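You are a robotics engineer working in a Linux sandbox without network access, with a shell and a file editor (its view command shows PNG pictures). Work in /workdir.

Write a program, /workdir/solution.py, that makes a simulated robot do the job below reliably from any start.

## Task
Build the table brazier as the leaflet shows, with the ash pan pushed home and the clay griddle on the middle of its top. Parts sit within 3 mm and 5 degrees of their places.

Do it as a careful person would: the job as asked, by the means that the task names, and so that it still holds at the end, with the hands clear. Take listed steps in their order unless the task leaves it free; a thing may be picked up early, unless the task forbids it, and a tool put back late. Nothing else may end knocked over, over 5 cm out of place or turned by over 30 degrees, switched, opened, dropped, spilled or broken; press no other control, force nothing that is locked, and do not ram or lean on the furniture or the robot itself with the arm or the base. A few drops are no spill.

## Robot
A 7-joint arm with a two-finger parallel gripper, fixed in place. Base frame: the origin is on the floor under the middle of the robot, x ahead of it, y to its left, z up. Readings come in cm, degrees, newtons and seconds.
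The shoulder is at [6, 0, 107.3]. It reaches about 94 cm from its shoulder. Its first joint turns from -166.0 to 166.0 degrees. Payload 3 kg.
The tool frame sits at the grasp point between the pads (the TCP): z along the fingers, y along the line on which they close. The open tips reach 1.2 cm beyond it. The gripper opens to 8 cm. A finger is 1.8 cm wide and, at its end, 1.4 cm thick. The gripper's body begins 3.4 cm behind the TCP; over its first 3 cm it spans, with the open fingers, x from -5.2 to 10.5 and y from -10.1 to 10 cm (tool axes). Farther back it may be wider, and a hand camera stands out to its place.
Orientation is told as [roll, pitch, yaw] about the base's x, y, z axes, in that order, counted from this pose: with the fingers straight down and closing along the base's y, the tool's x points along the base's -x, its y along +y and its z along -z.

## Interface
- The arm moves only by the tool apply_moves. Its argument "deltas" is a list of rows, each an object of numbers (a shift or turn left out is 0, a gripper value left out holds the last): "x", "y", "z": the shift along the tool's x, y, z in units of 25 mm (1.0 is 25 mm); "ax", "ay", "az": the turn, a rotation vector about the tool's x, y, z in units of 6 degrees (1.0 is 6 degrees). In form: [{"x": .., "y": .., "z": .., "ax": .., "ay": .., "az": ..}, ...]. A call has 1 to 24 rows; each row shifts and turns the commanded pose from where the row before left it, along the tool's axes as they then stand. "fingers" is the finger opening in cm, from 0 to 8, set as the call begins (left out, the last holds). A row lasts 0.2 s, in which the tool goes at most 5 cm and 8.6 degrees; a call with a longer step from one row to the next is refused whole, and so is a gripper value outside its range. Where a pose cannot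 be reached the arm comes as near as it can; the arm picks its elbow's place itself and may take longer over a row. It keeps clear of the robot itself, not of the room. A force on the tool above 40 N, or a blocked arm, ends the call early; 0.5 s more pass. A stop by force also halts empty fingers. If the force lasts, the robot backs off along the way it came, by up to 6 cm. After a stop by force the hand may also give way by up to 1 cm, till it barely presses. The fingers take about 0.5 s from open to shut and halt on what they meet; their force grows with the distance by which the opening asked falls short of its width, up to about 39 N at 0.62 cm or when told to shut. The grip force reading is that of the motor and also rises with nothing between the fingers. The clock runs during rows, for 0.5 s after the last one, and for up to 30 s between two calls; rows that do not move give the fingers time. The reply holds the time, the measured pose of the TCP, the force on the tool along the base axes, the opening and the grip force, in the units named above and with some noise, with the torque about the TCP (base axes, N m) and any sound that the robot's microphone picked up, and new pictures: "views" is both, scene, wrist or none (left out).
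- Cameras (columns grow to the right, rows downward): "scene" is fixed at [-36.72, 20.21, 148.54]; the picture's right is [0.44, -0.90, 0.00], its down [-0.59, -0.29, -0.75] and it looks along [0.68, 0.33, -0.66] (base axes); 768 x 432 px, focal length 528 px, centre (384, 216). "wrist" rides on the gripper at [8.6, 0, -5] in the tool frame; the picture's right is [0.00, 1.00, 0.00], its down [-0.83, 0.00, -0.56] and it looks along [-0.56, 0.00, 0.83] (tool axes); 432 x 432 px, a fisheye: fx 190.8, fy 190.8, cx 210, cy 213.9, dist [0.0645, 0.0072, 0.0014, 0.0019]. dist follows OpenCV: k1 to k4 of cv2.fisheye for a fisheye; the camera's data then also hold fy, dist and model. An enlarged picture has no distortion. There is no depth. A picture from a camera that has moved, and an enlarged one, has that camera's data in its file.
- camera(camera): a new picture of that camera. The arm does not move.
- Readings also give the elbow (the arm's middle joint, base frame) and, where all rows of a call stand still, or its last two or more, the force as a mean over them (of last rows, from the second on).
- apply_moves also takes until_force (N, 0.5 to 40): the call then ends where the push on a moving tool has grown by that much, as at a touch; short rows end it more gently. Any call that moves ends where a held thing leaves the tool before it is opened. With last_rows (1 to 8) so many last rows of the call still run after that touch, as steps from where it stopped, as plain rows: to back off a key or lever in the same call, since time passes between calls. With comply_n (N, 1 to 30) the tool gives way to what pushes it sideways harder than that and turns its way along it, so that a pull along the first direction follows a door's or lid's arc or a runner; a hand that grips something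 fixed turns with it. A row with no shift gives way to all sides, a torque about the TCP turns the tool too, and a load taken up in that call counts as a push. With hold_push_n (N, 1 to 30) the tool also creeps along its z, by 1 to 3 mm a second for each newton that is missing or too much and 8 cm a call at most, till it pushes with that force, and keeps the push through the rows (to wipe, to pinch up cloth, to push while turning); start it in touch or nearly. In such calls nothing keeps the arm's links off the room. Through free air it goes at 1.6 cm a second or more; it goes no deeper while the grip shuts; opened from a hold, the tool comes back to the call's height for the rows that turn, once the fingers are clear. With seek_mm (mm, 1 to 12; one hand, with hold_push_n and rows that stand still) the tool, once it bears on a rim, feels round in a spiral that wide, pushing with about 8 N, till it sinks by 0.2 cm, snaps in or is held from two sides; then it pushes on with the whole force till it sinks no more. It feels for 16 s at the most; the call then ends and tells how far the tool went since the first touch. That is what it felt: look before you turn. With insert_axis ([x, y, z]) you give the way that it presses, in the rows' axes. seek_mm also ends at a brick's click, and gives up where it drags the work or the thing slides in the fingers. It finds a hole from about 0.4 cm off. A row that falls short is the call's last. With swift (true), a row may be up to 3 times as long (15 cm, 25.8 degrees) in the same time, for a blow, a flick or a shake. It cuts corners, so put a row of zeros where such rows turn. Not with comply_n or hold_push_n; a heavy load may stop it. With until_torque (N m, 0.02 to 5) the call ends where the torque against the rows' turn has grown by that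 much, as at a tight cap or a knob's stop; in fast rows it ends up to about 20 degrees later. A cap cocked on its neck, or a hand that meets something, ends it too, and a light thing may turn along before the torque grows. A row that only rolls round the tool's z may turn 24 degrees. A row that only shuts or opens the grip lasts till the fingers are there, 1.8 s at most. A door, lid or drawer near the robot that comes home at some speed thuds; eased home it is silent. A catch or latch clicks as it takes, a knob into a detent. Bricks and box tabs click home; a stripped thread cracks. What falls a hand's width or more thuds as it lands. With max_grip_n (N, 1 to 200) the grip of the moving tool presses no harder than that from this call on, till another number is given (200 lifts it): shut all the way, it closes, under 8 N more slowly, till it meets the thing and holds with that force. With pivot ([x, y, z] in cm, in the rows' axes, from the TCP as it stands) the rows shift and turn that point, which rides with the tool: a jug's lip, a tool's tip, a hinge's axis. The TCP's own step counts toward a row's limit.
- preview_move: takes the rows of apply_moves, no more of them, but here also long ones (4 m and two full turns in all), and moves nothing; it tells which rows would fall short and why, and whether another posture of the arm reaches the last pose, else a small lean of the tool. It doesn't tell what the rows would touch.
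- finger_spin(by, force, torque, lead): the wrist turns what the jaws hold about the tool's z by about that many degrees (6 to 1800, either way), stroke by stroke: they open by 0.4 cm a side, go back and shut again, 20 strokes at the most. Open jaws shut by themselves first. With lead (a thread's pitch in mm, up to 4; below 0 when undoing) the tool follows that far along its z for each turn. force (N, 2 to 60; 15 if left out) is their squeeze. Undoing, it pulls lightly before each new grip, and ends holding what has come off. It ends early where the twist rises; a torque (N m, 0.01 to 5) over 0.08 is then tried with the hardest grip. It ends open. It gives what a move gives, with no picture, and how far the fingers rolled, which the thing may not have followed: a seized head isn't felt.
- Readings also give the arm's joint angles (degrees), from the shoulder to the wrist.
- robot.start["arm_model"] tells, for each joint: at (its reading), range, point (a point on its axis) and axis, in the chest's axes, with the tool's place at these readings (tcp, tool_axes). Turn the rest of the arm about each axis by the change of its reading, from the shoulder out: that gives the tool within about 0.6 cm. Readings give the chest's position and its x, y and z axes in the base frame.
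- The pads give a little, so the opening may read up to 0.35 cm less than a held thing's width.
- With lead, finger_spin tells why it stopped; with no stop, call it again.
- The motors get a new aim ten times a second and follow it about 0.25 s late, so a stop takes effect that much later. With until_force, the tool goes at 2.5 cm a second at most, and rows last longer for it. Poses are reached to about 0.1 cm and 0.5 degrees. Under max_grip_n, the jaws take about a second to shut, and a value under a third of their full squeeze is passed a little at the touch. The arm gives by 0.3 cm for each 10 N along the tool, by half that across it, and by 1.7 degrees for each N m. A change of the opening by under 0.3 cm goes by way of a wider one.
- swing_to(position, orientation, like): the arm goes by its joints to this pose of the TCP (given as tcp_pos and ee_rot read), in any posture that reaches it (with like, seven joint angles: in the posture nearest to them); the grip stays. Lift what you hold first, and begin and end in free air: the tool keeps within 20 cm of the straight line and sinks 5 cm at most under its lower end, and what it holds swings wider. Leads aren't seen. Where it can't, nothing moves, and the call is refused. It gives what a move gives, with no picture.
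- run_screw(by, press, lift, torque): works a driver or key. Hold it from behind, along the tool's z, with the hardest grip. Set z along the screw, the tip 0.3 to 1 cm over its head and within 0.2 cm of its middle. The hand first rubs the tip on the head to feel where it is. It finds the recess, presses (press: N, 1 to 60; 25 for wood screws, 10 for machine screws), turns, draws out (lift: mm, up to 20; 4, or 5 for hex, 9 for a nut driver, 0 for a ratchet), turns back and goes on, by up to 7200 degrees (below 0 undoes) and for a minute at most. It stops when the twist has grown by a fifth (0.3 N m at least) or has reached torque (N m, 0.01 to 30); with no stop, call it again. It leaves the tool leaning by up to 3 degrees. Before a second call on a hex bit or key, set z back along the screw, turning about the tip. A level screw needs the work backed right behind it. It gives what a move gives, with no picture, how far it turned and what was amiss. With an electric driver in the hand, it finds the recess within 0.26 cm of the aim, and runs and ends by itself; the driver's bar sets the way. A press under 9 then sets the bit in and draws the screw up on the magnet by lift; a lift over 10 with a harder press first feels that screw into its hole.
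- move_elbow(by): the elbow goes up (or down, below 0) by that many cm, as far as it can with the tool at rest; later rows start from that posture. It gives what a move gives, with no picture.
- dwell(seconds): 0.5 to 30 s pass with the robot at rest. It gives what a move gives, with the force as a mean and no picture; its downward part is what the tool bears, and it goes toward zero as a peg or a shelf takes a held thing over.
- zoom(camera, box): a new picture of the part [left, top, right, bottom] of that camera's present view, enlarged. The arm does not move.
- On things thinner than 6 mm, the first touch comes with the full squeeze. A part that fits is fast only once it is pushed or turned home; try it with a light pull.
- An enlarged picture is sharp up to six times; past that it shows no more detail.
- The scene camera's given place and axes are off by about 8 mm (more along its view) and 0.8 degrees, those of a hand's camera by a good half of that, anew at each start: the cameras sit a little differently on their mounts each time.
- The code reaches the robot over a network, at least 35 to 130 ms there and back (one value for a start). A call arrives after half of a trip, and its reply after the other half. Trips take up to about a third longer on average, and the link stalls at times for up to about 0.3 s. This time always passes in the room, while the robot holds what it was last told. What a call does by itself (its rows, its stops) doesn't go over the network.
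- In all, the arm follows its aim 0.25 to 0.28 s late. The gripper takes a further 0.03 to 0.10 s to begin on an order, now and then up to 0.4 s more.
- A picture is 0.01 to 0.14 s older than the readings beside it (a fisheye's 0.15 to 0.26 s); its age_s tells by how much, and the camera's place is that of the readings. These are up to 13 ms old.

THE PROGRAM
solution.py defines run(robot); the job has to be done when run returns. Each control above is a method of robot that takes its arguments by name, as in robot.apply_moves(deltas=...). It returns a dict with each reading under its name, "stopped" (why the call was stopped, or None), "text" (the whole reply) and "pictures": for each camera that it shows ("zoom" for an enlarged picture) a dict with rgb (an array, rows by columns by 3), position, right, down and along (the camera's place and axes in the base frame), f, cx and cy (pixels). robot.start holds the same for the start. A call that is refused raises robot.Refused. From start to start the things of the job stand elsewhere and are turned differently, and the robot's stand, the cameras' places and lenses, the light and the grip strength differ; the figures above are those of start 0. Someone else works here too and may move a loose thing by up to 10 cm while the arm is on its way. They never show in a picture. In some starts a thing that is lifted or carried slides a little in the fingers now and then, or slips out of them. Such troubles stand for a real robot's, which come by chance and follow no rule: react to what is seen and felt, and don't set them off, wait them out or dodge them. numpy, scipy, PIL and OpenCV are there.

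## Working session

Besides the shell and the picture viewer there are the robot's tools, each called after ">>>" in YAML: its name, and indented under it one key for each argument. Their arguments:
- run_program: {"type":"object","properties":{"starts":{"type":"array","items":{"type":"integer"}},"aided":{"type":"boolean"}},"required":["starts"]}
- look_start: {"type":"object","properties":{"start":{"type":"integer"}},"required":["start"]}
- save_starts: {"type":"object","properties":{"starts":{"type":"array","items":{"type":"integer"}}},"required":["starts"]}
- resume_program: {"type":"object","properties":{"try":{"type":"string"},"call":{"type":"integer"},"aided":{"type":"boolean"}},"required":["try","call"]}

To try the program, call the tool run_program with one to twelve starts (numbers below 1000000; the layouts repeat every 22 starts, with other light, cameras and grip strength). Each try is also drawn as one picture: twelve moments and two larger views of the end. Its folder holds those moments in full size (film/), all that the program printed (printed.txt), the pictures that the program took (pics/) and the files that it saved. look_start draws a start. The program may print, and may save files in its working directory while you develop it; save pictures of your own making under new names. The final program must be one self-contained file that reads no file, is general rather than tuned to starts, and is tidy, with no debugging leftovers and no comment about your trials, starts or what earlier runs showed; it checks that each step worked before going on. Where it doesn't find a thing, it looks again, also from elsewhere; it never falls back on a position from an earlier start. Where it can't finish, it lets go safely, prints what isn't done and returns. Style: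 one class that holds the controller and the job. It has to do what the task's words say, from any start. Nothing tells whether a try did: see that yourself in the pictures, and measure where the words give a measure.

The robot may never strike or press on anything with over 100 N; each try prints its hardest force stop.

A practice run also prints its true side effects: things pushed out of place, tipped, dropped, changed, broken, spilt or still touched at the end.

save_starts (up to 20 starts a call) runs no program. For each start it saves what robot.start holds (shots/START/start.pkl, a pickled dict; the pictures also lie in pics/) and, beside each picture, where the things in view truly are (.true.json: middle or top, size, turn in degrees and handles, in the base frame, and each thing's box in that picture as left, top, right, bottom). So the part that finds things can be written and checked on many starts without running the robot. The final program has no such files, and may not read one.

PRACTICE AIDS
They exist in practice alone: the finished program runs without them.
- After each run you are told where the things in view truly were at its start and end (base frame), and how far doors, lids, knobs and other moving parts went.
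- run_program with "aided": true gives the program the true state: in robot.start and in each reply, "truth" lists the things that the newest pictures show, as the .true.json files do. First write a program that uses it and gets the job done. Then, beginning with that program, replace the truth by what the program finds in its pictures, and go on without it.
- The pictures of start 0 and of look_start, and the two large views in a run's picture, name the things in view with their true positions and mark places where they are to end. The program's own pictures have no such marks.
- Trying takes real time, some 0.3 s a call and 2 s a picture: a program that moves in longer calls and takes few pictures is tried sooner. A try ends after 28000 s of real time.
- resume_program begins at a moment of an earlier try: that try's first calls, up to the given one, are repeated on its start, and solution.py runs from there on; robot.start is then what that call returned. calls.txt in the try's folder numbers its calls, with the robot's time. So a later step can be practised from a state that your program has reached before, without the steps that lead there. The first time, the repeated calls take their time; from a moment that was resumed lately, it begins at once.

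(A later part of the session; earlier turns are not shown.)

```bash
cd /workdir/src; cat f_find* g_plan*
```

```text
# ---------------------------------------------------------------- finding the parts

ROUGH, FINE = (1.5, 1.1, 0.8, 0.6, 0.4, 0.3, 0.2), (0.5, 0.4, 0.3, 0.2, 0.15, 0.1, 0.07, 0.05)
FLAT, IN_SLOT, PROPPED = (3, 3, 0.01, 0, 0, 20), (3, 2, 0.01, 0.4, 0, 10), (3, 3, 1, 10, 8, 20)
BUILT_IN, ANYHOW = (0.3, 0.3, 0.3, 1.5, 1.5, 3), (2, 2, 2, 15, 15, 15)
SLOT = np.array([[(-7.5, -0.8, -0.1), (7.5, 0.8, 1.4)]])
NEXT_SLOTS = [shift(x) for x in (0, -1.5, 1.5)]      # the grate looks much the same one slot on
IN_RACK = shift(z=RACK_FLOOR)
HANDLE_ON_TOP = shift(0, 4.35, 2.43) @ turn(X, 105)
RESTS = {"base": [(np.eye(4), 360)], "ash pan": [(shift(y=-4.65), 360)], "grate": [(np.eye(4), 180)],
         "pot frame": [(np.eye(4), 90)], "griddle": [(np.eye(4), 180)], "draught wall": [(IN_RACK, 180)],
         "handle wall": [(HANDLE_ON_TOP, 360)]}


def thing(kind, pose, fallen=False):
    return Record(kind=kind, part=(FALLEN if fallen else SHAPES)[kind], pose=pose, placed=False, fallen=fallen)


def become(item, other):
    item.part, item.pose, item.placed, item.fallen = other.part, other.pose, other.placed, other.fallen


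def middle(item):
    return carry(item.pose, (item.part.boxes.min((0, 1)) + item.part.boxes.max((0, 1))) / 2)


def points_of(item):
    return carry(item.pose, item.part.points)


def lies(item):
    return item.kind.endswith("wall") and slant(item.pose[:3, 2]) > 30


def screens_of(things, *left_out):
    return [(other.pose, other.part.boxes) for other in things if all(other is not item for item in left_out)]


def settled(views, item, reaches, screens):
    """The item as it fits the views best, resting as it does now, with its share of matched outline."""
    if item.placed or item.fallen:
        freedom, pivot = ANYHOW if item.fallen else BUILT_IN, shift(*middle(item))
    elif lies(item):
        freedom, pivot = PROPPED, item.pose @ shift(z=WALL_HEIGHT / 2) @ turn(X, -90)
    elif item.kind.endswith("wall"):
        freedom, pivot = IN_SLOT, item.pose
        screens = screens + [(item.pose, SLOT)]
    else:
        freedom, pivot = FLAT, shift(*middle(item))
    result = thing(item.kind, item.pose, item.fallen)
    result.pose, _ = fit(views, result.part, item.pose, freedom, reaches, screens, pivot)
    share, count = support(views, result.part, result.pose, screens)
    result.count = count
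    result.tint = tinted(views, result.part, result.pose, screens)
    if item.fallen and item.kind == "pierced wall":       # it mirrors what is round it; its holes tell top from bottom
        share, result.tint = 0.7 * share + 0.3 * support(views, VENTS, result.pose, screens)[0], result.tint + 0.25
    result.score = share * count / (count + 15) * ramp(result.tint, 0, 0.7)
    return result


def in_fingers(views, item, pads, screens):
    """The pose of a held item, which may have turned about the pads or slid down between them."""
    part = joined(item.part, corner_shape(item.part.tints[0]), np.eye(4)) if item.grip.width < 0.5 else item.part
    down = unit(pads[:3, :3] @ (pads[2, :3] * (-1, 0, -1)))

    def attempt(guess, reaches):
        pose, _ = fit(views, part, guess, item.grip.play, reaches, screens, pads)
        away = np.linalg.norm(carry(pose @ inverse(item.pose), pads[:3, 3]) - pads[:3, 3])
        change = away / 8 + gap(pose, item.pose)[1] / 50
        return support(views, part, pose, screens, evenly=True)[0] - min(change, 0.08) - change / 6, pose

    tried = [attempt(item.pose, reaches) for reaches in (FINE, FINE[3:], FINE[5:])]
    if max(score for score, _ in tried) < 0.8:
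        moves = [(0, angle) for angle in (0, 3, -3, 6, -6, 10, -10, 15, -15, 22, -22, 30, -30)]
        moves += product((0.7, 1.4, 2.1, 2.8), (0, 7, -7, 16, -16))
        guesses = [shift(*slid * down) @ pads @ turn(Y, angle) @ inverse(pads) @ item.pose for slid, angle in moves]
        rough = sorted((attempt(guess, (0.8, 0.5, 0.3, 0.15, 0.08)) for guess in guesses), key=lambda fitted: -fitted[0])
        tried += [attempt(pose, FINE) for _, pose in rough[:3]]
    return max(tried, key=lambda fitted: fitted[0])[1]


def twins(item):
    """Poses in which a part looks nearly as it does in this one."""
    if item.kind == "griddle":
        moves = [turn(Z, angle) for angle in range(0, 180, 12)]
    elif item.kind == "base":
        moves = QUARTERS
    elif item.kind == "grate":
        moves = [quarter @ slot for quarter in QUARTERS[:2] for slot in NEXT_SLOTS]
    elif item.kind.endswith("wall") and item.fallen:
        moves = [shift(z=WALL_HEIGHT / 2) @ turn(axis, 180) @ shift(z=-WALL_HEIGHT / 2) for axis in (0 * X, X, Y, Z)]
    elif item.kind == "handle wall" and lies(item):
        about = shift(*middle(item))
        return [about @ quarter @ inverse(about) @ item.pose for quarter in QUARTERS]
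    elif item.kind == "handle wall":
        moves = QUARTERS[::2]
    elif item.kind == "ash pan":
        moves = [np.eye(4), shift(y=12) @ turn(Z, 180)]
    else:
        moves = QUARTERS[:1]
    return [item.pose @ move for move in moves]


def nearest(views, point, count):
    """The views that show a point best."""
    def remoteness(view):
        local = carry(inverse(view.camera), point)
        return np.linalg.norm(local) + 100 * (not in_picture(view, local, project(view, local), 25) or local[1] > 0.3 * local[2])
    return sorted(views, key=remoteness)[:count]


def overlaps(item, others):
    """Does the item take up room that another thing has?"""
    blocks = blocks_at(item.pose, item.part.boxes)
    return any(np.linalg.norm(middle(other) - middle(item)) < 1.5
               or clearance(blocks, blocks_at(other.pose, other.part.boxes)) < -0.7
               for other in others if "rack" not in (item.kind, other.kind))


def best_of(views, kind, guesses, others, fallen=False):
    """The best of the fits that begin at these guesses, or None."""
    screens = screens_of(others)

    def ranked(poses, reaches):
        items = [thing(kind, pose, fallen) for pose in poses]
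        items = [settled(nearest(views, middle(item), 4), item, reaches, screens) for item in items]
        return sorted((item for item in items if not overlaps(item, others)), key=lambda item: -item.score)

    first = ranked(guesses, ROUGH)[:4 if fallen else 2]
    second = ranked([pose for item in first for pose in twins(item)], ROUGH[1:] + FINE[4:6])
    return second[0] if second else None


def table_edge(views, base, screens):
    """The table, found by its front edge, which runs along before the base."""
    part = SHAPES["table"]
    poses = [fit(views, part, base.pose @ turn(Z, yaw) @ shift(y=y), (0, 2, 0, 0, 0, 5), ROUGH + FINE[4:], screens)[0]
             for y in np.arange(-29, -10, 2.5) for yaw in (0, -7, 7)]
    return thing("table", max(poses, key=lambda pose: np.prod(support(views, part, pose, screens))))


def search(views, kind, centre, radius, others):
    """The likeliest part of this kind round a point on the table, or None."""
    wide = [view for view in views if view.dist is not None]
    screens = screens_of([other for other in others if other.kind != "rack"])
    guesses = [pose for rest, period in RESTS.get(kind, ())
               for pose in likely_poses(wide, SHAPES[kind], rest, np.arange(0, period, 10), centre, radius, screens)]
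    racked = [other for other in others if other.kind.endswith("wall") and not lies(other) and not other.placed]
    for wall in racked[:1]:
        level = shift(*wall.pose[:3, 3]) @ turn(Z, heading(wall.pose[:3, 0]))
        for half in QUARTERS[::2]:
            if kind == "rack":
                guesses += [level @ half @ shift(0, -slot, -RACK_FLOOR) for slot in RACK_SLOTS]
            elif kind.endswith("wall"):
                guesses += [level @ shift(y=y) @ half for y in np.arange(-12, 12.1, 1.2) if abs(y) > 2]
    if kind.endswith("wall"):
        guesses += [rack.pose @ shift(0, slot, RACK_FLOOR) @ half for rack in others if rack.kind == "rack"
                    for slot in RACK_SLOTS for half in QUARTERS[::2]]
    if kind == "base":
        guesses += [pose @ turn(Z, angle) for pose in guesses[:3] for angle in range(10, 90, 10)]
    return best_of(views, kind, guesses, others)


def leaning_poses(others):
    """Poses in which a wall stands in the rack or leans on one that does."""
    poses = [rack.pose @ shift(0, slot, RACK_FLOOR) for rack in others if rack.kind == "rack" for slot in RACK_SLOTS]
    for wall in (other for other in others if other.kind.endswith("wall") and not lies(other)):
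        for half, foot, away in product(QUARTERS[::2], (0, RACK_TOP - RACK_FLOOR), np.arange(1.5, 8.6, 1)):
            angle = max(np.arctan2(away, WALL_HEIGHT - foot), np.arcsin(away / WALL_HEIGHT))
            poses.append(wall.pose @ half @ shift(0, away + 2 * SHEET, foot) @ turn(X, np.degrees(angle)))
    return poses


def search_fallen(views, kind, centre, radius, others):
    """The likeliest part of this kind round a point, however it lies there, or None."""
    part = FALLEN[kind]
    tint = GREY if part.tints[0] == METAL else part.tints[0]
    kin = {BLUE: (BLUE,), RED: (RED, CLAY), CLAY: (RED, CLAY)}.get(tint, (ANY, IRON, METAL, PAPER))
    alike = [(other.pose, other.part.boxes[np.isin(other.part.box_owners, other.part.owners[np.isin(other.part.tints, kin)])])
             for other in others if other.kind != "rack"]
    guesses = tumbled_poses([view for view in views if view.dist is not None], part,
                            UPRIGHT if kind.endswith("wall") else np.eye(4), tint, centre, radius, screens_of(others), alike)
    return best_of(views, kind, guesses + leaning_poses(others) * kind.endswith("wall"), others, fallen=True)




# ---------------------------------------------------------------- grips and places

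PAD = 0.3                                      # from the TCP to the middle of the pads
SWING = 30                                     # the hand's angle to the normal of a wall that hangs by its handle
PAN_SHORT = 5.5                                # how far from home the pan is put down, to be pushed
LEANS = [(sign * tilt, 0) for tilt in (5, 10, 20, 30, 45) for sign in (1, -1)] + [(0, 0), (0, -15), (0, 15)]
SCOOPS = ((0, 1.4), (0, 2.6), (15, 3), (30, 5), (30, 8), (45, 8), (60, 8))      # angle and opening
OUT_OF_WALL = shift(z=HANDLE_UP) @ turn(X, -90)
WALL_PLACES = {side: turn(Z, angle) @ shift(0, GROOVE, FLOOR)
               for side, angle in (("back", 0), ("left", 90), ("front", 180), ("right", -90))}
PLACES = {"pierced wall": WALL_PLACES["back"], "draught wall": WALL_PLACES["front"],
          "ash pan": shift(0, -GROOVE - 0.1, FLOOR), "grate": shift(z=FLOOR + LEDGE),
          "pot frame": shift(z=POST_TOP), "griddle": shift(z=POST_TOP + FRAME_HEIGHT)}
STEPS = [("pierced wall", WALL_PLACES["back"]), ("handle wall", WALL_PLACES["right"]),
         ("handle wall", WALL_PLACES["left"])] + list(PLACES.items())[1:]
ENTRIES = {"pierced wall": POST_TOP - FLOOR, "draught wall": POST_TOP - FLOOR, "handle wall": POST_TOP - FLOOR,
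           "grate": POST_TOP - FLOOR - LEDGE, "pot frame": PIN_TOP - POST_TOP, "griddle": 0.0}
SYMMETRY = {"pierced wall": QUARTERS[::2], "draught wall": QUARTERS[::2], "handle wall": QUARTERS[:1],
            "ash pan": QUARTERS[:1], "grate": QUARTERS[::2], "pot frame": QUARTERS, "griddle": QUARTERS[::2]}


def pinch(x, y, floor, yaw, tilt, width, spare, cost=0.0, frame=np.eye(4)):
    """A grip whose finger tips end just above `floor`. At yaw 0 it closes along the part's y.

    The open hand comes to `pose`, from above or for the last `run_in` cm along its fingers. It then feels
    `feel` cm deeper, or goes through the poses of `scoop`, and shuts. Lifted, it holds the part in `carried`.
    The part hangs by `hang` on its way, and is let go `short` cm above its place.
    """
    lean = np.radians(abs(tilt))
    height = floor + (TIP - PAD) * np.cos(lean) + 0.9 * np.sin(lean)
    pose = frame @ shift(x, y, height) @ turn(Z, yaw) @ DOWN @ turn(Y, tilt) @ shift(z=-PAD)
    play = (0.4, 0.06, 0.3, 0.15, 4, 0.3) if width < 0.5 else (0.4, 0.15, 0.4, 3, 6, 1.5)
    return Record(pose=pose, carried=pose, run_in=0, feel=0, scoop=[], hang=np.eye(4), short=0, width=width,
                  opening=width + spare, release=width + spare, cost=cost + abs(tilt) / 60, play=play)


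def approach(grip, pose):
    """The tool poses by which the open hand comes to its grip on a part that has this pose."""
    goal = pose @ grip.pose
    near = goal @ shift(z=-grip.run_in) if grip.run_in else shift(z=2.5) @ goal
    return [shift(z=3.5) @ near, near, goal]


def roomy(grips, item):
    """Those of the grips in which the hand's body keeps clear of the part itself."""
    return [grip for grip in grips if clearance(blocks_at(grip.carried, HAND), blocks_at(np.eye(4), item.part.boxes)) > 0.3]


def by_the_handle(yaw, tilt):
    """A grip on the ends of a lying wall's handle.

    Lifted, the wall swings down till it meets the finger tips. Upright, its weight would turn it back,
    so it is kept hanging aslant until the grooves hold its lower edge.
    """
    grip = pinch(0, 0, 0, yaw, tilt, 5.4, 1.4)
    grip.hang = turn(X, 13)
    tips = OUT_OF_WALL @ shift(z=max(0.55, 0.27 + 0.9 * np.sin(np.radians(abs(tilt))))) @ turn(Z, yaw) @ DOWN
    grip.pose, grip.carried = (tips @ turn(Y, angle) @ shift(z=-TIP) for angle in (tilt, -SWING * np.sign(yaw)))
    return grip


def scooping(grip, edge, span, upper, angle, opening):
    """The grip, made by putting one open finger under an edge and raising the wall by this angle about the far one."""
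    def raised(degrees):
        return edge @ shift(z=-span) @ turn(X, -upper * degrees) @ shift(z=span) @ inverse(edge)

    last = raised(angle) @ grip.carried
    rises = np.linspace(0, max(angle - np.degrees(np.arcsin((opening / 2 - SHEET) / span)), 0), 4)
    track = np.array([carry(raised(rise), edge[:3, 3]) for rise in rises])
    scoop = [shift(*point - track[-1]) @ last for point in track] if angle else []
    start = shift(*-0.4 * upper * raised(angle)[:3, 1]) @ scoop[0] if angle else last
    return Record(**{**vars(grip), "pose": start, "scoop": scoop, "run_in": 2.4, "opening": opening,
                     "cost": grip.cost + angle / 120 + 0.3 * (opening < 2)})


def by_the_rim(item):
    """Grips on the top and side edges of a fallen wall. Held by its side, it slides the last way down its grooves."""
    edges = [(shift(x, 0, WALL_HEIGHT), WALL_HEIGHT, (0, 25, -25), abs(x) / 12) for x in (0, 2.4, -2.4, 4.7, -4.7)]
    edges += [(shift(6.3 * side, 0, z) @ turn(Y, 90 * side), 12.6, (0, 25, -25, 50, -50), 0.6 + (8 - z) / 4)
              for side in (1, -1) for z in (7.8, 6, 4)]
    grips = []
    for edge, span, tilts, cost in edges:
        for grip in roomy([pinch(0, 0, -1.85, yaw, tilt, 0.2, 1.1, cost, edge) for yaw in (0, 180) for tilt in tilts], item):
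            if span > WALL_HEIGHT:
                grip.short = PIN_TOP + 0.4 - FLOOR - lowest(blocks_at(grip.carried, hand_boxes(1.3)[len(HAND):]))
            grips += [scooping(grip, edge, span, np.sign(item.pose[2, 1]), angle, opening) for angle, opening in SCOOPS
                      if grip.short < 8.2]
    return grips


def by_the_notch(item):
    """Grips from the notch to the top edge of a draught wall that lies flat."""
    flat = shift(z=6) @ turn(X, -90 * np.sign(item.pose[2, 1]))
    grips = [pinch(x, 0, 0.35, yaw, 0, 6.0, 1.4, abs(x) / 8, flat) for x in (0, 2.5, -2.5) for yaw in (0, 180)]
    return [Record(**{**vars(grip), "feel": 0.8}) for grip in grips]


def grips_for(item):
    """The ways to hold a part as it rests."""
    if item.kind.endswith("wall"):
        grips = by_the_rim(item) if item.fallen else []
        if item.kind == "handle wall" and lies(item) and item.pose[2, 1] > 0.5:
            grips += [by_the_handle(yaw, tilt) for yaw in (90, -90) for tilt in range(-32, 33, 8)]
        elif not item.fallen:
            depths = (1.85,) if item.kind == "handle wall" else (3.5, 2.5, 1.7)
            grips += roomy([pinch(0, 0, WALL_HEIGHT - depth, yaw, tilt, 0.2, 1.1, (3.5 - depth) / 2)
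                            for depth in depths for yaw in (0, 180) for tilt in range(-30, 31, 10)], item)
        return grips
    if item.kind == "ash pan":
        return [pinch(0, -1.6, 0.45, yaw, tilt, 1.3, 2.0) for yaw in (90, -90) for tilt in range(-42, 43, 7)]
    if item.kind == "grate":
        return [pinch(0, 0, 1.5, yaw, tilt, 2.6 if yaw % 180 else 0.96, 2.0, 0.2 * (yaw % 180 > 0))
                for yaw in (0, 90, 180, 270) for tilt in (0, -5, 5, -15, 15, -25, 25, -35, 35, -45, 45)]
    if item.kind == "pot frame":
        return [pinch(6.5, 0, 0.5, yaw, tilt, 2.36, 1.8, frame=quarter)
                for quarter in QUARTERS for yaw in (90, -90) for tilt in (-15, 0, 15)]
    return [pinch(7.68, 0, 1.45, yaw, tilt, 0.85, 1.8, frame=half)
            for half in QUARTERS[::2] for yaw in (90, -90) for tilt in (-15, 0, 15)]


def presses_for(item, away, facing):
    """Tool poses in which the shut fingers bear on a part, to slide it. `away` points from the robot."""
    if item.kind == "handle wall" and item.pose[2, 1] > 0:
        spots = [(carry(item.pose, (0, HANDLE_OUT, HANDLE_UP)) + 0.2 * Z, None)]
        spots += [(carry(item.pose, (x, SHEET, z)), item.pose[:3, 1]) for x, z in ((0, 4.2), (-3.6, 4.8), (3.6, 4.8))]
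    elif item.kind == "grate":
        spots = [(carry(item.pose, 3 * Z), None), (carry(item.pose, 0.4 * Z) - 4.8 * away, Z)]
    else:
        up = np.sign(item.pose[2, 1])
        spots = [(carry(item.pose, (x, up * SHEET, z)), up * item.pose[:3, 1]) for x, z in ((0, 5.3), (-2.5, 5.3), (2.5, 5.3))]
    corners = np.array([(x, y, TIP) for x in (-0.9, 0.9) for y in (-1.4, 1.4)])
    presses = []
    for (number, (spot, normal)), yaw, (tilt, roll) in product(enumerate(spots), range(0, 360, 15), LEANS):
        pose = turn(Z, facing + yaw) @ DOWN @ turn(Y, tilt) @ turn(X, roll)
        tips = carry(pose, corners)
        depth = tips @ (Z if normal is None else normal)
        pose[:3, 3] = spot - tips[depth < depth.min() + 0.05].mean(0)
        if clearance(blocks_at(shift(z=0.5) @ pose, hand_boxes(0)), blocks_of([item])) > 0.3:
            presses.append(bearing(pose, 0.3 * min(number, 1) + (abs(tilt) + 2 * abs(roll)) / 90))
    return presses


def bearing(pose, cost, way=None):
    """A pose of the shut fingers to slide a part from: on it, or beside it if they are to push it this way."""
    return Record(pose=pose, way=way, run_in=0, scoop=[], opening=0, cost=cost)


def shoves_for(item, way):
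    """Tool poses from which the shut fingers push a leaning wall lengthwise."""
    points, shoves = points_of(item), []
    for drop, yaw, lean in product((0.6, 1.2, 1.8, 2.6, 3.4), (0, 90, 180, 270), (0, 20, 40)):
        band = points[np.abs(points[:, 2] - points[:, 2].max() + drop) < 0.3]
        for spot, off in product(band[np.argsort(band @ way)[:1]], (0, 0.5, -0.5)):
            pose = turn(Z, heading(way)) @ turn(Y, -lean) @ turn(Z, yaw) @ DOWN
            pose[:3, 3] = spot + off * np.cross(Z, way) + (TIP - 0.9) * Z
            blocks = lambda back: blocks_at(shift(*-back * way) @ pose, hand_boxes(0))
            back = next((back for back in np.arange(0.8, 4, 0.2) if clearance(blocks(back), blocks_of([item])) > 0.5), None)
            if back and clearance(blocks(back - 1.2)[len(HAND):], blocks_of([item])) < -0.2:
                shoves.append(bearing(shift(*-back * way) @ pose, abs(drop - 2.6) / 6 + lean / 90 + abs(off) / 2, way))
    return shoves


def pushes():
    """Tool poses, seen from the ash pan, in which the shut fingers' edge bears on the end of its knob."""
    return [shift(0, -2.72, 1.7) @ turn(X, lean) @ turn(Z, 90 * side) @ DOWN @ shift(0.9 * side, 0, -TIP)
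            for lean in range(25, 61, 5) for side in (1, -1)]


def trials(kind):
    """Shifts to try one by one where a part bears on a rim instead of going in."""
    if kind.endswith("wall"):
        return [shift(x, y) for x, y in ((0, 0), (0, 0), (0, 0.08), (0, -0.08), (0, 0), (0, 0.15), (0, -0.15), (0.3, 0),
                                         (-0.3, 0), (0, 0.05), (0, -0.05), (0, 0.23), (0, -0.23), (0, 0.32), (0, -0.32))]
    rings = [shift(x, y) for radius in (0.13, 0.27) for x, y in circle(0, 0, radius, 6)]
    return [np.eye(4)] * 2 + rings


def way_home(kind, goal, short=0):
    """The poses through which a part comes to its place, or this far above it, from a start in free air."""
    if kind == "ash pan":
        return [goal @ shift(0, -y, 0.3) for y in (12.8, 9, PAN_SHORT)]
    return [shift(z=max(z * (ENTRIES[kind] + 1.2), short)) @ goal for z in (1, 0.5, 0)]


def between(start, goal, length, angle):
    """Even steps from one pose to another, none longer than these."""
    distance, turned = gap(start, goal)
    count = int(max(distance / length, turned / angle)) + 1
    step = inverse(start) @ goal
    whole = np.r_[step[:3, 3], rotation_vector(step)]
    return [start @ nudge(whole * (n + 1) / count) for n in range(count)]


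def lengths(poses):
    """How far along a chain each of its poses lies."""
    return np.r_[0, np.cumsum([distance for distance, _ in map(gap, poses, poses[1:])])]


def paced(poses, length, angle):
    """Steps of an even size along a chain of poses, with a soft start and end."""
    sizes = [max(distance / length, turned / angle, 1e-6) for distance, turned in map(gap, poses, poses[1:])]
    marks = np.r_[0, np.cumsum(sizes)]
    speeds = np.ones(int(marks[-1]) + 2)
    speeds[[0, -1]] = 0.5
    steps = []
    for mark in np.cumsum(speeds) / speeds.sum() * marks[-1]:
        n = min(np.searchsorted(marks, mark, side="right") - 1, len(sizes) - 1)
        step = inverse(poses[n]) @ poses[n + 1]
        steps.append(poses[n] @ nudge(np.r_[step[:3, 3], rotation_vector(step)] * (mark - marks[n]) / sizes[n]))
    return steps


def blocks_of(things):
    return np.concatenate([blocks_at(item.pose, item.part.boxes) for item in things] + [np.zeros((0, 5, 3))])


def footprint(things):
    """The outline round all these things: the part of the table that is known to be there."""
    return cv2.convexHull(np.concatenate([points_of(item)[:, :2] for item in things]).astype(np.float32))
```

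```bash
cd /workdir/src; cat h_move* i_look*
```

```text
# ---------------------------------------------------------------- the job

KIT = ("pot frame", "griddle", "draught wall", "handle wall", "handle wall", "pierced wall", "rack", "grate",
       "ash pan")
SURE = {"base": 0.6, "ash pan": 0.33, "pot frame": 0.5, "griddle": 0.5, "grate": 0.5}
TOLERANCES = {"ash pan": 0.22, "griddle": 0.2, "grate": 0.8}      # the grate is dark, and its walls keep it in place
SEARCH_STANCES = (((26, 0, 85), (26, -70, 60), (26, 70, 60)), ((34, 0, 55), (32, -120, 70), (32, 120, 70), (36, 30, 80)))
TABLE_GUESS = 74.0
INLAND = 17.0                                  # the front wall, raised at the table's edge, could fall over it


class Builder:
    """Holds the robot and what is known of the table, and does the job."""

    def __init__(self, robot):
        self.robot, self.reply = robot, robot.start
        self.arm = arm_from(robot.start)
        self.bias = np.eye(4)
        self.lenses = {"wrist": np.eye(4), "scene": np.eye(4)}
        self.things, self.done = [], []
        self.base = self.held = self.dropped = self.ground = None
        self.table = thing("table", shift(0, -99, TABLE_GUESS))

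    # ------------------------------------------------------------ moving

    def reading(self):
        pose = shift(*self.reply["tcp_pos"])
        pose[:3, :3] = Rotation.from_euler("xyz", self.reply["ee_rot"], degrees=True).as_matrix()
        return pose @ DOWN

    def tool(self):
        return self.reading() @ self.bias

    def joints(self):
        return np.radians(self.reply["joint angles"])

    def level(self):
        return self.table.pose[2, 3]

    def others(self, *left_out):
        return [item for item in self.things if item is not self.held and all(item is not x for x in left_out)]

    def send(self, poses, **options):
        """Takes the tool through these poses, a row each. Tells whether nothing stopped it."""
        rows = []
        for before, after in zip([self.tool()] + poses, poses):
            step = inverse(before) @ after
            values = np.r_[step[:3, 3] / 2.5, np.degrees(rotation_vector(step)) / 6]
            rows.append(dict(zip(("x", "y", "z", "ax", "ay", "az"), map(float, values))))
        for first in range(0, len(rows), 24):
            self.reply = self.robot.apply_moves(deltas=rows[first:first + 24], **options)
            if self.reply["stopped"]:
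                break
        if self.held:
            item = self.held
            item.pose = self.tool() @ item.in_hand
            if "left the tool" in (self.reply["stopped"] or "") or self.reply["grip_width"] < 0.3 * item.grip.width:
                self.held, self.dropped = None, item
                raise RuntimeError(f"the {item.kind} slipped out of the fingers")
        return not self.reply["stopped"]

    def glide(self, goal, pace=1.5, **options):
        """A straight move at `pace` cm a row."""
        return self.send(between(self.tool(), goal, pace, 4 * pace if pace < 1.5 else 6), **options)

    def step(self, offset, pace=1.5, **options):
        """A straight move by an offset, with no turn."""
        return self.glide(shift(*offset) @ self.tool(), pace, **options)

    def rest(self, rows=1, **options):
        self.reply = self.robot.apply_moves(deltas=[{"x": 0.0}] * rows, **options)

    def hand_room(self, tool, opening, obstacles):
        """The least gap between the hand and the obstacles or the table, which the fingers may come close to."""
        hand, table = blocks_at(tool, hand_boxes(opening)), blocks_of([self.table])
        body = clearance(hand[:len(HAND)], np.r_[obstacles, table])
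        return body if body < -3 else min(body, clearance(hand[len(HAND):], obstacles), clearance(hand[len(HAND):], table) + 0.6)

    def arm_room(self, joints, obstacles, load=None):
        """The least gap between the wrist, with the blocks of its load, and the obstacles or the table."""
        solid = np.r_[obstacles, blocks_of([self.table])]
        return min(clearance(wrist_blocks(self.arm, joints), solid) - 0.5, 4 if load is None else clearance(load, solid))

    def ease(self, chains, openings, obstacles):
        """For chains of tool poses: how well the robot fits in at the worst of each; it does above 0.3."""
        merits = np.full(len(chains), 1.5)
        for n, opening in enumerate(np.broadcast_to(openings, len(chains))):
            for tool in chains[n][::-1]:
                if merits[n] > 0:
                    merits[n] = min(merits[n], self.hand_room(tool, opening, obstacles))
        stops = [(n, tool) for n in np.flatnonzero(merits > 0) for tool in chains[n]]
        if stops:
            owners, (joints, slack) = [n for n, _ in stops], postures(self.arm, [tool for _, tool in stops])
            np.minimum.at(merits, owners, slack / 12)
            for n, angles in zip(owners, joints):
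                if merits[n] > 0:
                    merits[n] = min(merits[n], self.arm_room(angles, obstacles))
        return merits

    def load(self, tool):
        """The blocks of what the hand holds, as it sits there and as it may come to hang."""
        item = self.held
        return item and np.concatenate([blocks_at(tool @ seat, item.part.boxes)
                                        for seat in (item.in_hand, inverse(item.grip.carried))])

    def inland(self, poses):
        """The poses, moved back so that the load does not hang near the table's edge."""
        walked, centre = lengths(poses), carry(inverse(self.tool()), middle(self.held))
        depths = np.array([carry(inverse(self.table.pose) @ pose, centre)[1] for pose in poses])
        back = np.min([INLAND - depths, 2 * walked, 0.6 * (walked[-1] - walked)], 0)
        return [shift(*max(amount, 0) * self.table.pose[:3, 1]) @ pose for amount, pose in zip(back, poses)]

    def ways(self, goal):
        """Ways to a goal (up, across by the joints, down), the lowest first: their poses and rough joint angles."""
        start = self.tool()
        outer = np.array([self.joints(), postures(self.arm, goal)[0][0]])
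        low, high = sorted((start[2, 3], goal[2, 3]))
        rises = sorted(product((0, 1.5, 3, 6, 9, 13, 18, 24), (0, 5)), key=sum)
        for top, inward in [(low, 0)] + [(high + rise, inward) for rise, inward in rises]:
            ends, inner = [start, goal], outer.copy()
            for n, pose in enumerate(ends):
                lift = max(top - pose[2, 3], 0) * Z - inward * outward(self.arm, pose)
                raised = [shift(*share * lift) @ pose for share in (1, 0.75, 0.5, 0.25)]
                angles, slack = postures(self.arm, raised, outer[n])
                if lift.any() and slack.max() > 2:
                    ends[n], inner[n] = raised[np.argmax(slack > 2)], angles[np.argmax(slack > 2)]
            across = np.linspace(*inner, int(np.degrees(np.ptp(inner, axis=0).max()) / 4) + 3)[1:-1]
            arc = [ends[0], *forward(self.arm, across)[0], ends[1]]
            slope = 1.5 * np.minimum(lengths(arc), lengths(arc[::-1])[::-1])
            arc = [shift(z=np.clip(top - pose[2, 3], 0, most)) @ pose for pose, most in zip(arc, slope)]
            up, down = [start] + between(start, ends[0], 2, 9), between(ends[1], goal, 3, 9)
            poses = up + arc[1:] + down
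            joints = np.r_[np.linspace(outer[0], inner[0], len(up)), across, np.linspace(inner[1], outer[1], len(down) + 1)]
            if self.held and self.held.kind == "draught wall":
                yield self.inland(poses), joints
                if top < high + 5:
                    continue
            yield poses, joints

    def route(self, goal):
        """The first way to a goal that keeps clear, or else the least bad one, and its merit."""
        obstacles, best = blocks_of(self.others()), (-9, None)
        for poses, seeds in self.ways(goal):
            joints, slack = postures(self.arm, poses, seeds)
            gaps = [min(self.hand_room(pose, self.reply["grip_width"], obstacles), self.arm_room(angles, obstacles, self.load(pose)))
                    for pose, angles in zip(poses, joints)]
            wanted = [min(min(gaps[end], 0.6) + aside(pose, poses[end]) / 4 for end in (0, -1)) for pose in poses]
            lacking = np.maximum(np.minimum(wanted, 2) - gaps, 0)
            merit = -lacking.max() - lacking.sum() / 30 - 0.7 * np.any(slack[3:] < 0)
            best = max(best, (merit, poses), key=lambda way: way[0])
            if merit > -0.25:
                break
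        return best

    def travel(self, goal, **options):
        merit, poses = self.route(goal)
        if merit < -3:
            raise RuntimeError("there is no free way for the arm")
        if merit < -0.8:
            options["until_force"] = 5
        if not self.send(paced(poses, *((2.5, 6) if self.held else (4, 8))), **options):
            raise RuntimeError(f"the arm was stopped on its way ({self.reply['stopped']})")
        distance, angle = gap(self.tool(), goal)
        if distance > 1.5 or angle > 4:
            raise RuntimeError("the arm did not arrive")

    # ------------------------------------------------------------ looking

    def view_of(self, picture, name):
        seat = shift(*picture["position"])
        seat[:3, :3] = Rotation.from_matrix(np.c_[picture["right"], picture["down"], picture["along"]]).as_matrix()
        if name == "wrist":
            self.bias = inverse(self.reading()) @ seat @ inverse(CAMERA_MOUNT)
        boxes = hand_boxes(self.reply["grip_width"])
        return Record(rgb=cv2.GaussianBlur(picture["rgb"].astype(np.float32), (0, 0), 0.7), name=name, seat=seat,
                      f=picture["f"], cx=picture["cx"], cy=picture["cy"], dist=picture.get("dist"),
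                      cone=np.cos(np.radians(61)), camera=seat @ self.lenses[name],
                      hand=(self.tool(), np.delete(boxes, [3, 4], 0) if name == "wrist" else boxes))

    def enlarge(self, view, points):
        """An enlargement round these points, as a list of one view or none."""
        local = carry(inverse(view.camera), points)
        pixels = project(view, local)
        pixels = pixels[in_picture(view, local, pixels, 0)]
        if len(pixels) < 2:
            return []
        size = np.array(view.rgb.shape[1::-1])
        half = np.clip(np.ptp(pixels, axis=0).max() / 2 + 10, 36, 160)
        centre = np.clip((pixels.min(0) + pixels.max(0)) / 2, half, size - half)
        box = [int(value) for value in np.r_[centre - half, centre + half]]
        return [self.view_of(self.robot.zoom(camera=view.name, box=box)["pictures"]["zoom"], view.name)]

    def look(self, *targets):
        """The hand camera's view, and an enlargement of each set of points."""
        self.rest(views="wrist")
        view = self.view_of(self.reply["pictures"]["wrist"], "wrist")
        return [view] + [close for points in targets for close in self.enlarge(view, points)]

    def stance(self, target, distance, azimuth, elevation):
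        """The tool pose from which the hand camera sees a point well clear of the fingers."""
        bearing = heading(target - self.arm.points[0]) + azimuth
        return (shift(*target) @ turn(Z, bearing) @ turn(Y, elevation - 65) @ DOWN @ turn(Y, -25)
                @ shift(z=-distance) @ turn(Y, 25) @ shift(*-CAMERA_MOUNT[:3, 3]))

    def look_round(self, target, stances, *targets):
        """Views of a point from those of the stances that the arm can take."""
        views = []
        for stance in stances:
            pose = self.stance(target, *stance)
            if self.ease([[pose]], 8, blocks_of(self.others()))[0] > 0.7:
                self.travel(pose)
                views += self.look(*targets)
        return views

    def find_base(self):
        scene = self.robot.start["pictures"]["scene"]
        aim = scene["position"] + np.multiply(scene["along"], (TABLE_GUESS - scene["position"][2]) / scene["along"][2])
        shoulder = shift(*self.arm.points[0])
        for swing, radius in ((0, 50), (-25, 55), (25, 45), (-55, 50), (55, 50)):
            self.travel(shoulder @ turn(Z, heading(aim - shoulder[:3, 3]) + swing) @ shift(radius, 0, 5) @ DOWN, fingers=8.0)
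            views = self.look()
            base = search(views, "base", np.r_[self.tool()[:2, 3], TABLE_GUESS], 28, [])
            if base and base.score > SURE["base"]:
                return base, views
        raise RuntimeError("the base is nowhere to be seen")

    def calibrate(self):
        """Measures the base, and with it how the cameras sit. Gives the views that it took."""
        self.base, views = self.find_base()
        base = self.base
        leaflet = thing("leaflet", base.pose @ LEAFLET)
        self.things = [base, leaflet]
        stances = ((23, 80, 62), (22, 0, 85), (26, 0, 48), (23, -80, 62))
        views += self.look_round(carry(base.pose, (0, 0, 7)), stances, points_of(base))
        base.pose, lens = fit(views[1:], base.part, base.pose, (2, 2, 2, 0, 0, 10), ROUGH + FINE, [],
                              lens_freedom=(0.5, 0.5, 0.5, 1, 1, 1))
        self.lenses["wrist"] = lens
        for view in views:
            view.camera = view.seat @ lens
        if support(views[1:], base.part, base.pose, [])[0] < SURE["base"]:
            raise RuntimeError("the base could not be measured")
        self.table = table_edge([view for view in views[1:] if view.dist is not None], base, screens_of([base]))
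        leaflet.pose, _ = fit(views, leaflet.part, base.pose @ LEAFLET, (2, 2, 0.1, 3, 0.1, 3), (2.5, 2) + ROUGH,
                              screens_of([base]))
        return views

    def missing(self):
        kinds = list(KIT)
        for kind in self.done + [item.kind for item in self.things]:
            if kind in kinds:
                kinds.remove(kind)
        return kinds

    def spot(self, views, centre, radius, strictness):
        """Adds those of the missing parts that the views show."""
        wide = [view for view in views if view.dist is not None]
        for kind in self.missing():
            item = search(wide, kind, centre, radius, self.others())
            if item and item.score > strictness * SURE.get(kind, 0.42):
                self.things.append(item)

    def survey(self, views):
        """Looks over the table until the whole kit is found."""
        rounds = ((((20, 2), (30, -45, 75)), ((32, 8), (34, 0, 60)), ((20, 4), (31, 45, 68))),
                  (((-20, 3), (32, 0, 75)), ((18, -3), (26, 0, 88)), ((36, 0), (30, -30, 72)), ((22, 12), (30, 20, 65))),
                  (((-22, 8), (28, 40, 65)), ((0, 12), (27, -60, 75)), ((20, -4), (27, -70, 60)), ((38, 0), (28, 40, 65))))
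        for spots, strictness in zip(rounds, (1, 0.9, 0.7)):
            if self.missing():
                for (x, y), stance in spots:
                    views = views + self.look_round(carry(self.base.pose, (x, y, 0)), [stance])
                self.spot(views, carry(self.base.pose, (10, 3, 0)), 45, strictness)

    def viewpoint(self, item, tried):
        """The stance that shows most of an item, and from a side that was not yet tried."""
        target, points = middle(item), points_of(item)[::7]
        options = [self.stance(target, distance, azimuth, elevation) for distance in (20, 26)
                   for azimuth in range(-90, 91, 30) for elevation in (45, 60, 75)]
        merits = np.minimum(self.ease([[pose] for pose in options], 8, blocks_of(self.others())), 1.4)
        for n, pose in enumerate(options):
            eye = carry(pose, CAMERA_MOUNT[:3, 3])
            seen = 1 - hidden(points, eye, screens_of(self.others(item))).mean()
            fresh = min([np.linalg.norm(unit(eye - target) - unit(old - target)) for old in tried] + [0.6])
            merits[n] += 3 * seen + 3 * fresh - np.linalg.norm(eye - target) / 20 - 9 * (merits[n] < 0.6)
        return options[int(np.argmax(merits))]

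    def remeasure(self, item, views, radius=0):
        """Corrects an item's pose from fresh views, searching this far round it too. Tells whether it was found."""
        others = self.others(item)
        screens, guesses = screens_of(others), [item]
        if item.kind == "grate" and not item.placed:
            guesses += [thing(item.kind, item.pose @ slot, item.fallen) for slot in NEXT_SLOTS[1:]]
        if radius:
            guesses += filter(None, [search(views, item.kind, np.r_[middle(item)[:2], self.level()], radius, others)])
        fits = [settled(views, guess, ROUGH[2:] + FINE[3:], screens) for guess in guesses]
        found = max(fits, key=lambda fitted: fitted.score + 0.04 * (fitted is fits[0]))
        found.placed = item.placed and found is fits[0]
        latest = settled([view for view in views if np.array_equal(view.seat, views[-1].seat)], found, (), screens)
        sure = min(SURE.get(item.kind, 0.42), 0.35 if found.placed else 1)
        if found.score < sure or latest.count > 40 and latest.score < 0.8 * sure:
            return False
        become(item, found)
        return True

    def locate(self, item, place):
        """Looks at an item and corrects its pose. Gives the views.

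        What has fallen, or was put on the base and seems out of place, is looked at from a second side.
        """
        views, tried = [], []
        for _ in range(4):
            before = middle(item)
            self.travel(self.viewpoint(item, tried))
            views += self.look(points_of(item))
            tried.append(views[-1].camera[:3, 3])
            if item.placed:
                self.follow_base(views)
            if item.fallen and len(tried) < 2:
                continue
            if not self.remeasure(item, views, 0 if item.placed and len(tried) < 2 else 14):
                views = views[-2:]
            elif np.linalg.norm(middle(item) - before) > 4:
                tried = []
            elif len(tried) > 1 or not item.placed or self.offset(item, place) > 1.5 or self.at_home(item, place):
                return views
        self.dropped = item
        raise RuntimeError(f"the {item.kind} is not where it was")

    def find_again(self):
        """Looks round for the item that has fallen or is lost, however it may lie now, and at what it may have moved."""
        item, self.dropped = self.dropped, None
        self.things, views = self.others(item), []
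        centre = np.r_[middle(item)[:2], self.level()]
        for stances, radius in zip(SEARCH_STANCES, (14, 24)):
            views += self.look_round(centre + 5 * Z, stances)
            self.follow_base(views)
            for other in self.others(self.base):
                if np.linalg.norm(middle(other) - centre) < 20 and other.kind in KIT:
                    self.remeasure(other, views)
            others = self.others()
            found = [search(views, item.kind, centre, radius, others), search_fallen(views, item.kind, centre, radius, others)]
            for place in (place for kind, place in STEPS[len(self.done):][:2] if kind == item.kind):
                guess = thing(item.kind, self.base.pose @ place @ shift(y=-PAN_SHORT * (item.kind == "ash pan")))
                guess.placed = True
                found.append(settled(views, guess, ROUGH[1:] + FINE[3:], screens_of(others)))
                found[-1].placed = True
            best = max(filter(None, found), key=lambda fitted: fitted.score - 0.05 * fitted.fallen, default=None)
            if best and best.score > SURE.get(item.kind, 0.42) + 0.1 * (radius < 20):
                self.things.append(best)
                return

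    def from_afar(self, item):
        """The fixed camera's view of an item, trued up on the base, as a list of one view or none."""
        base = self.base
        whole = self.view_of(self.robot.start["pictures"]["scene"], "scene")
        points = np.r_[points_of(item), points_of(base)]
        views = self.enlarge(whole, np.r_[points + 2 * Z, points - 2 * Z])
        screens = screens_of(self.things, base)
        grid = sorted(product(np.arange(-2, 2.1, 0.5), repeat=2), key=np.linalg.norm)
        for view in views:
            for pitch, yaw in grid:
                view.camera = view.seat @ self.lenses["scene"] @ turn(X, pitch) @ turn(Y, yaw)
                view.camera = view.camera @ fit([view], base.part, base.pose, np.zeros(6), ROUGH[1:] + FINE[4:], screens,
                                                lens_freedom=(0.5, 0.5, 1, 1, 1, 0.7))[1]
                share, count = support([view], base.part, base.pose, screens)
                if share > 0.5 and count > 60:
                    self.lenses["scene"] = inverse(view.seat) @ view.camera
                    return [view]
        return []

    def follow_base(self, views):
        """Corrects the pose of the base, and of all that is built on it."""
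        base = self.base
        pose, _ = fit(views, base.part, base.pose, (0.3, 0.3, 0.03, 0, 0, 1), ROUGH[3:] + FINE[3:],
                      screens_of(self.things, base))
        moved = pose @ inverse(base.pose)
        for item in self.things:
            if item.placed or item is base:
                item.pose = moved @ item.pose

    def sight(self, over_base=True):
        """Measures how the held item sits in the fingers, and the base in the same pictures."""
        item, tool = self.held, self.tool()
        posts = points_of(self.base)[self.base.part.points[:, 2] > POST_TOP - 0.2]
        views = self.look(np.r_[points_of(item), posts]) if over_base else self.look()
        tool = self.tool()
        item.pose = tool @ item.in_hand
        if over_base:
            self.follow_base(views)
            views += self.from_afar(item)
        item.pose = in_fingers(views, item, tool @ shift(z=PAD), screens_of(self.things, item))
        item.in_hand = inverse(tool) @ item.pose
        return views
```

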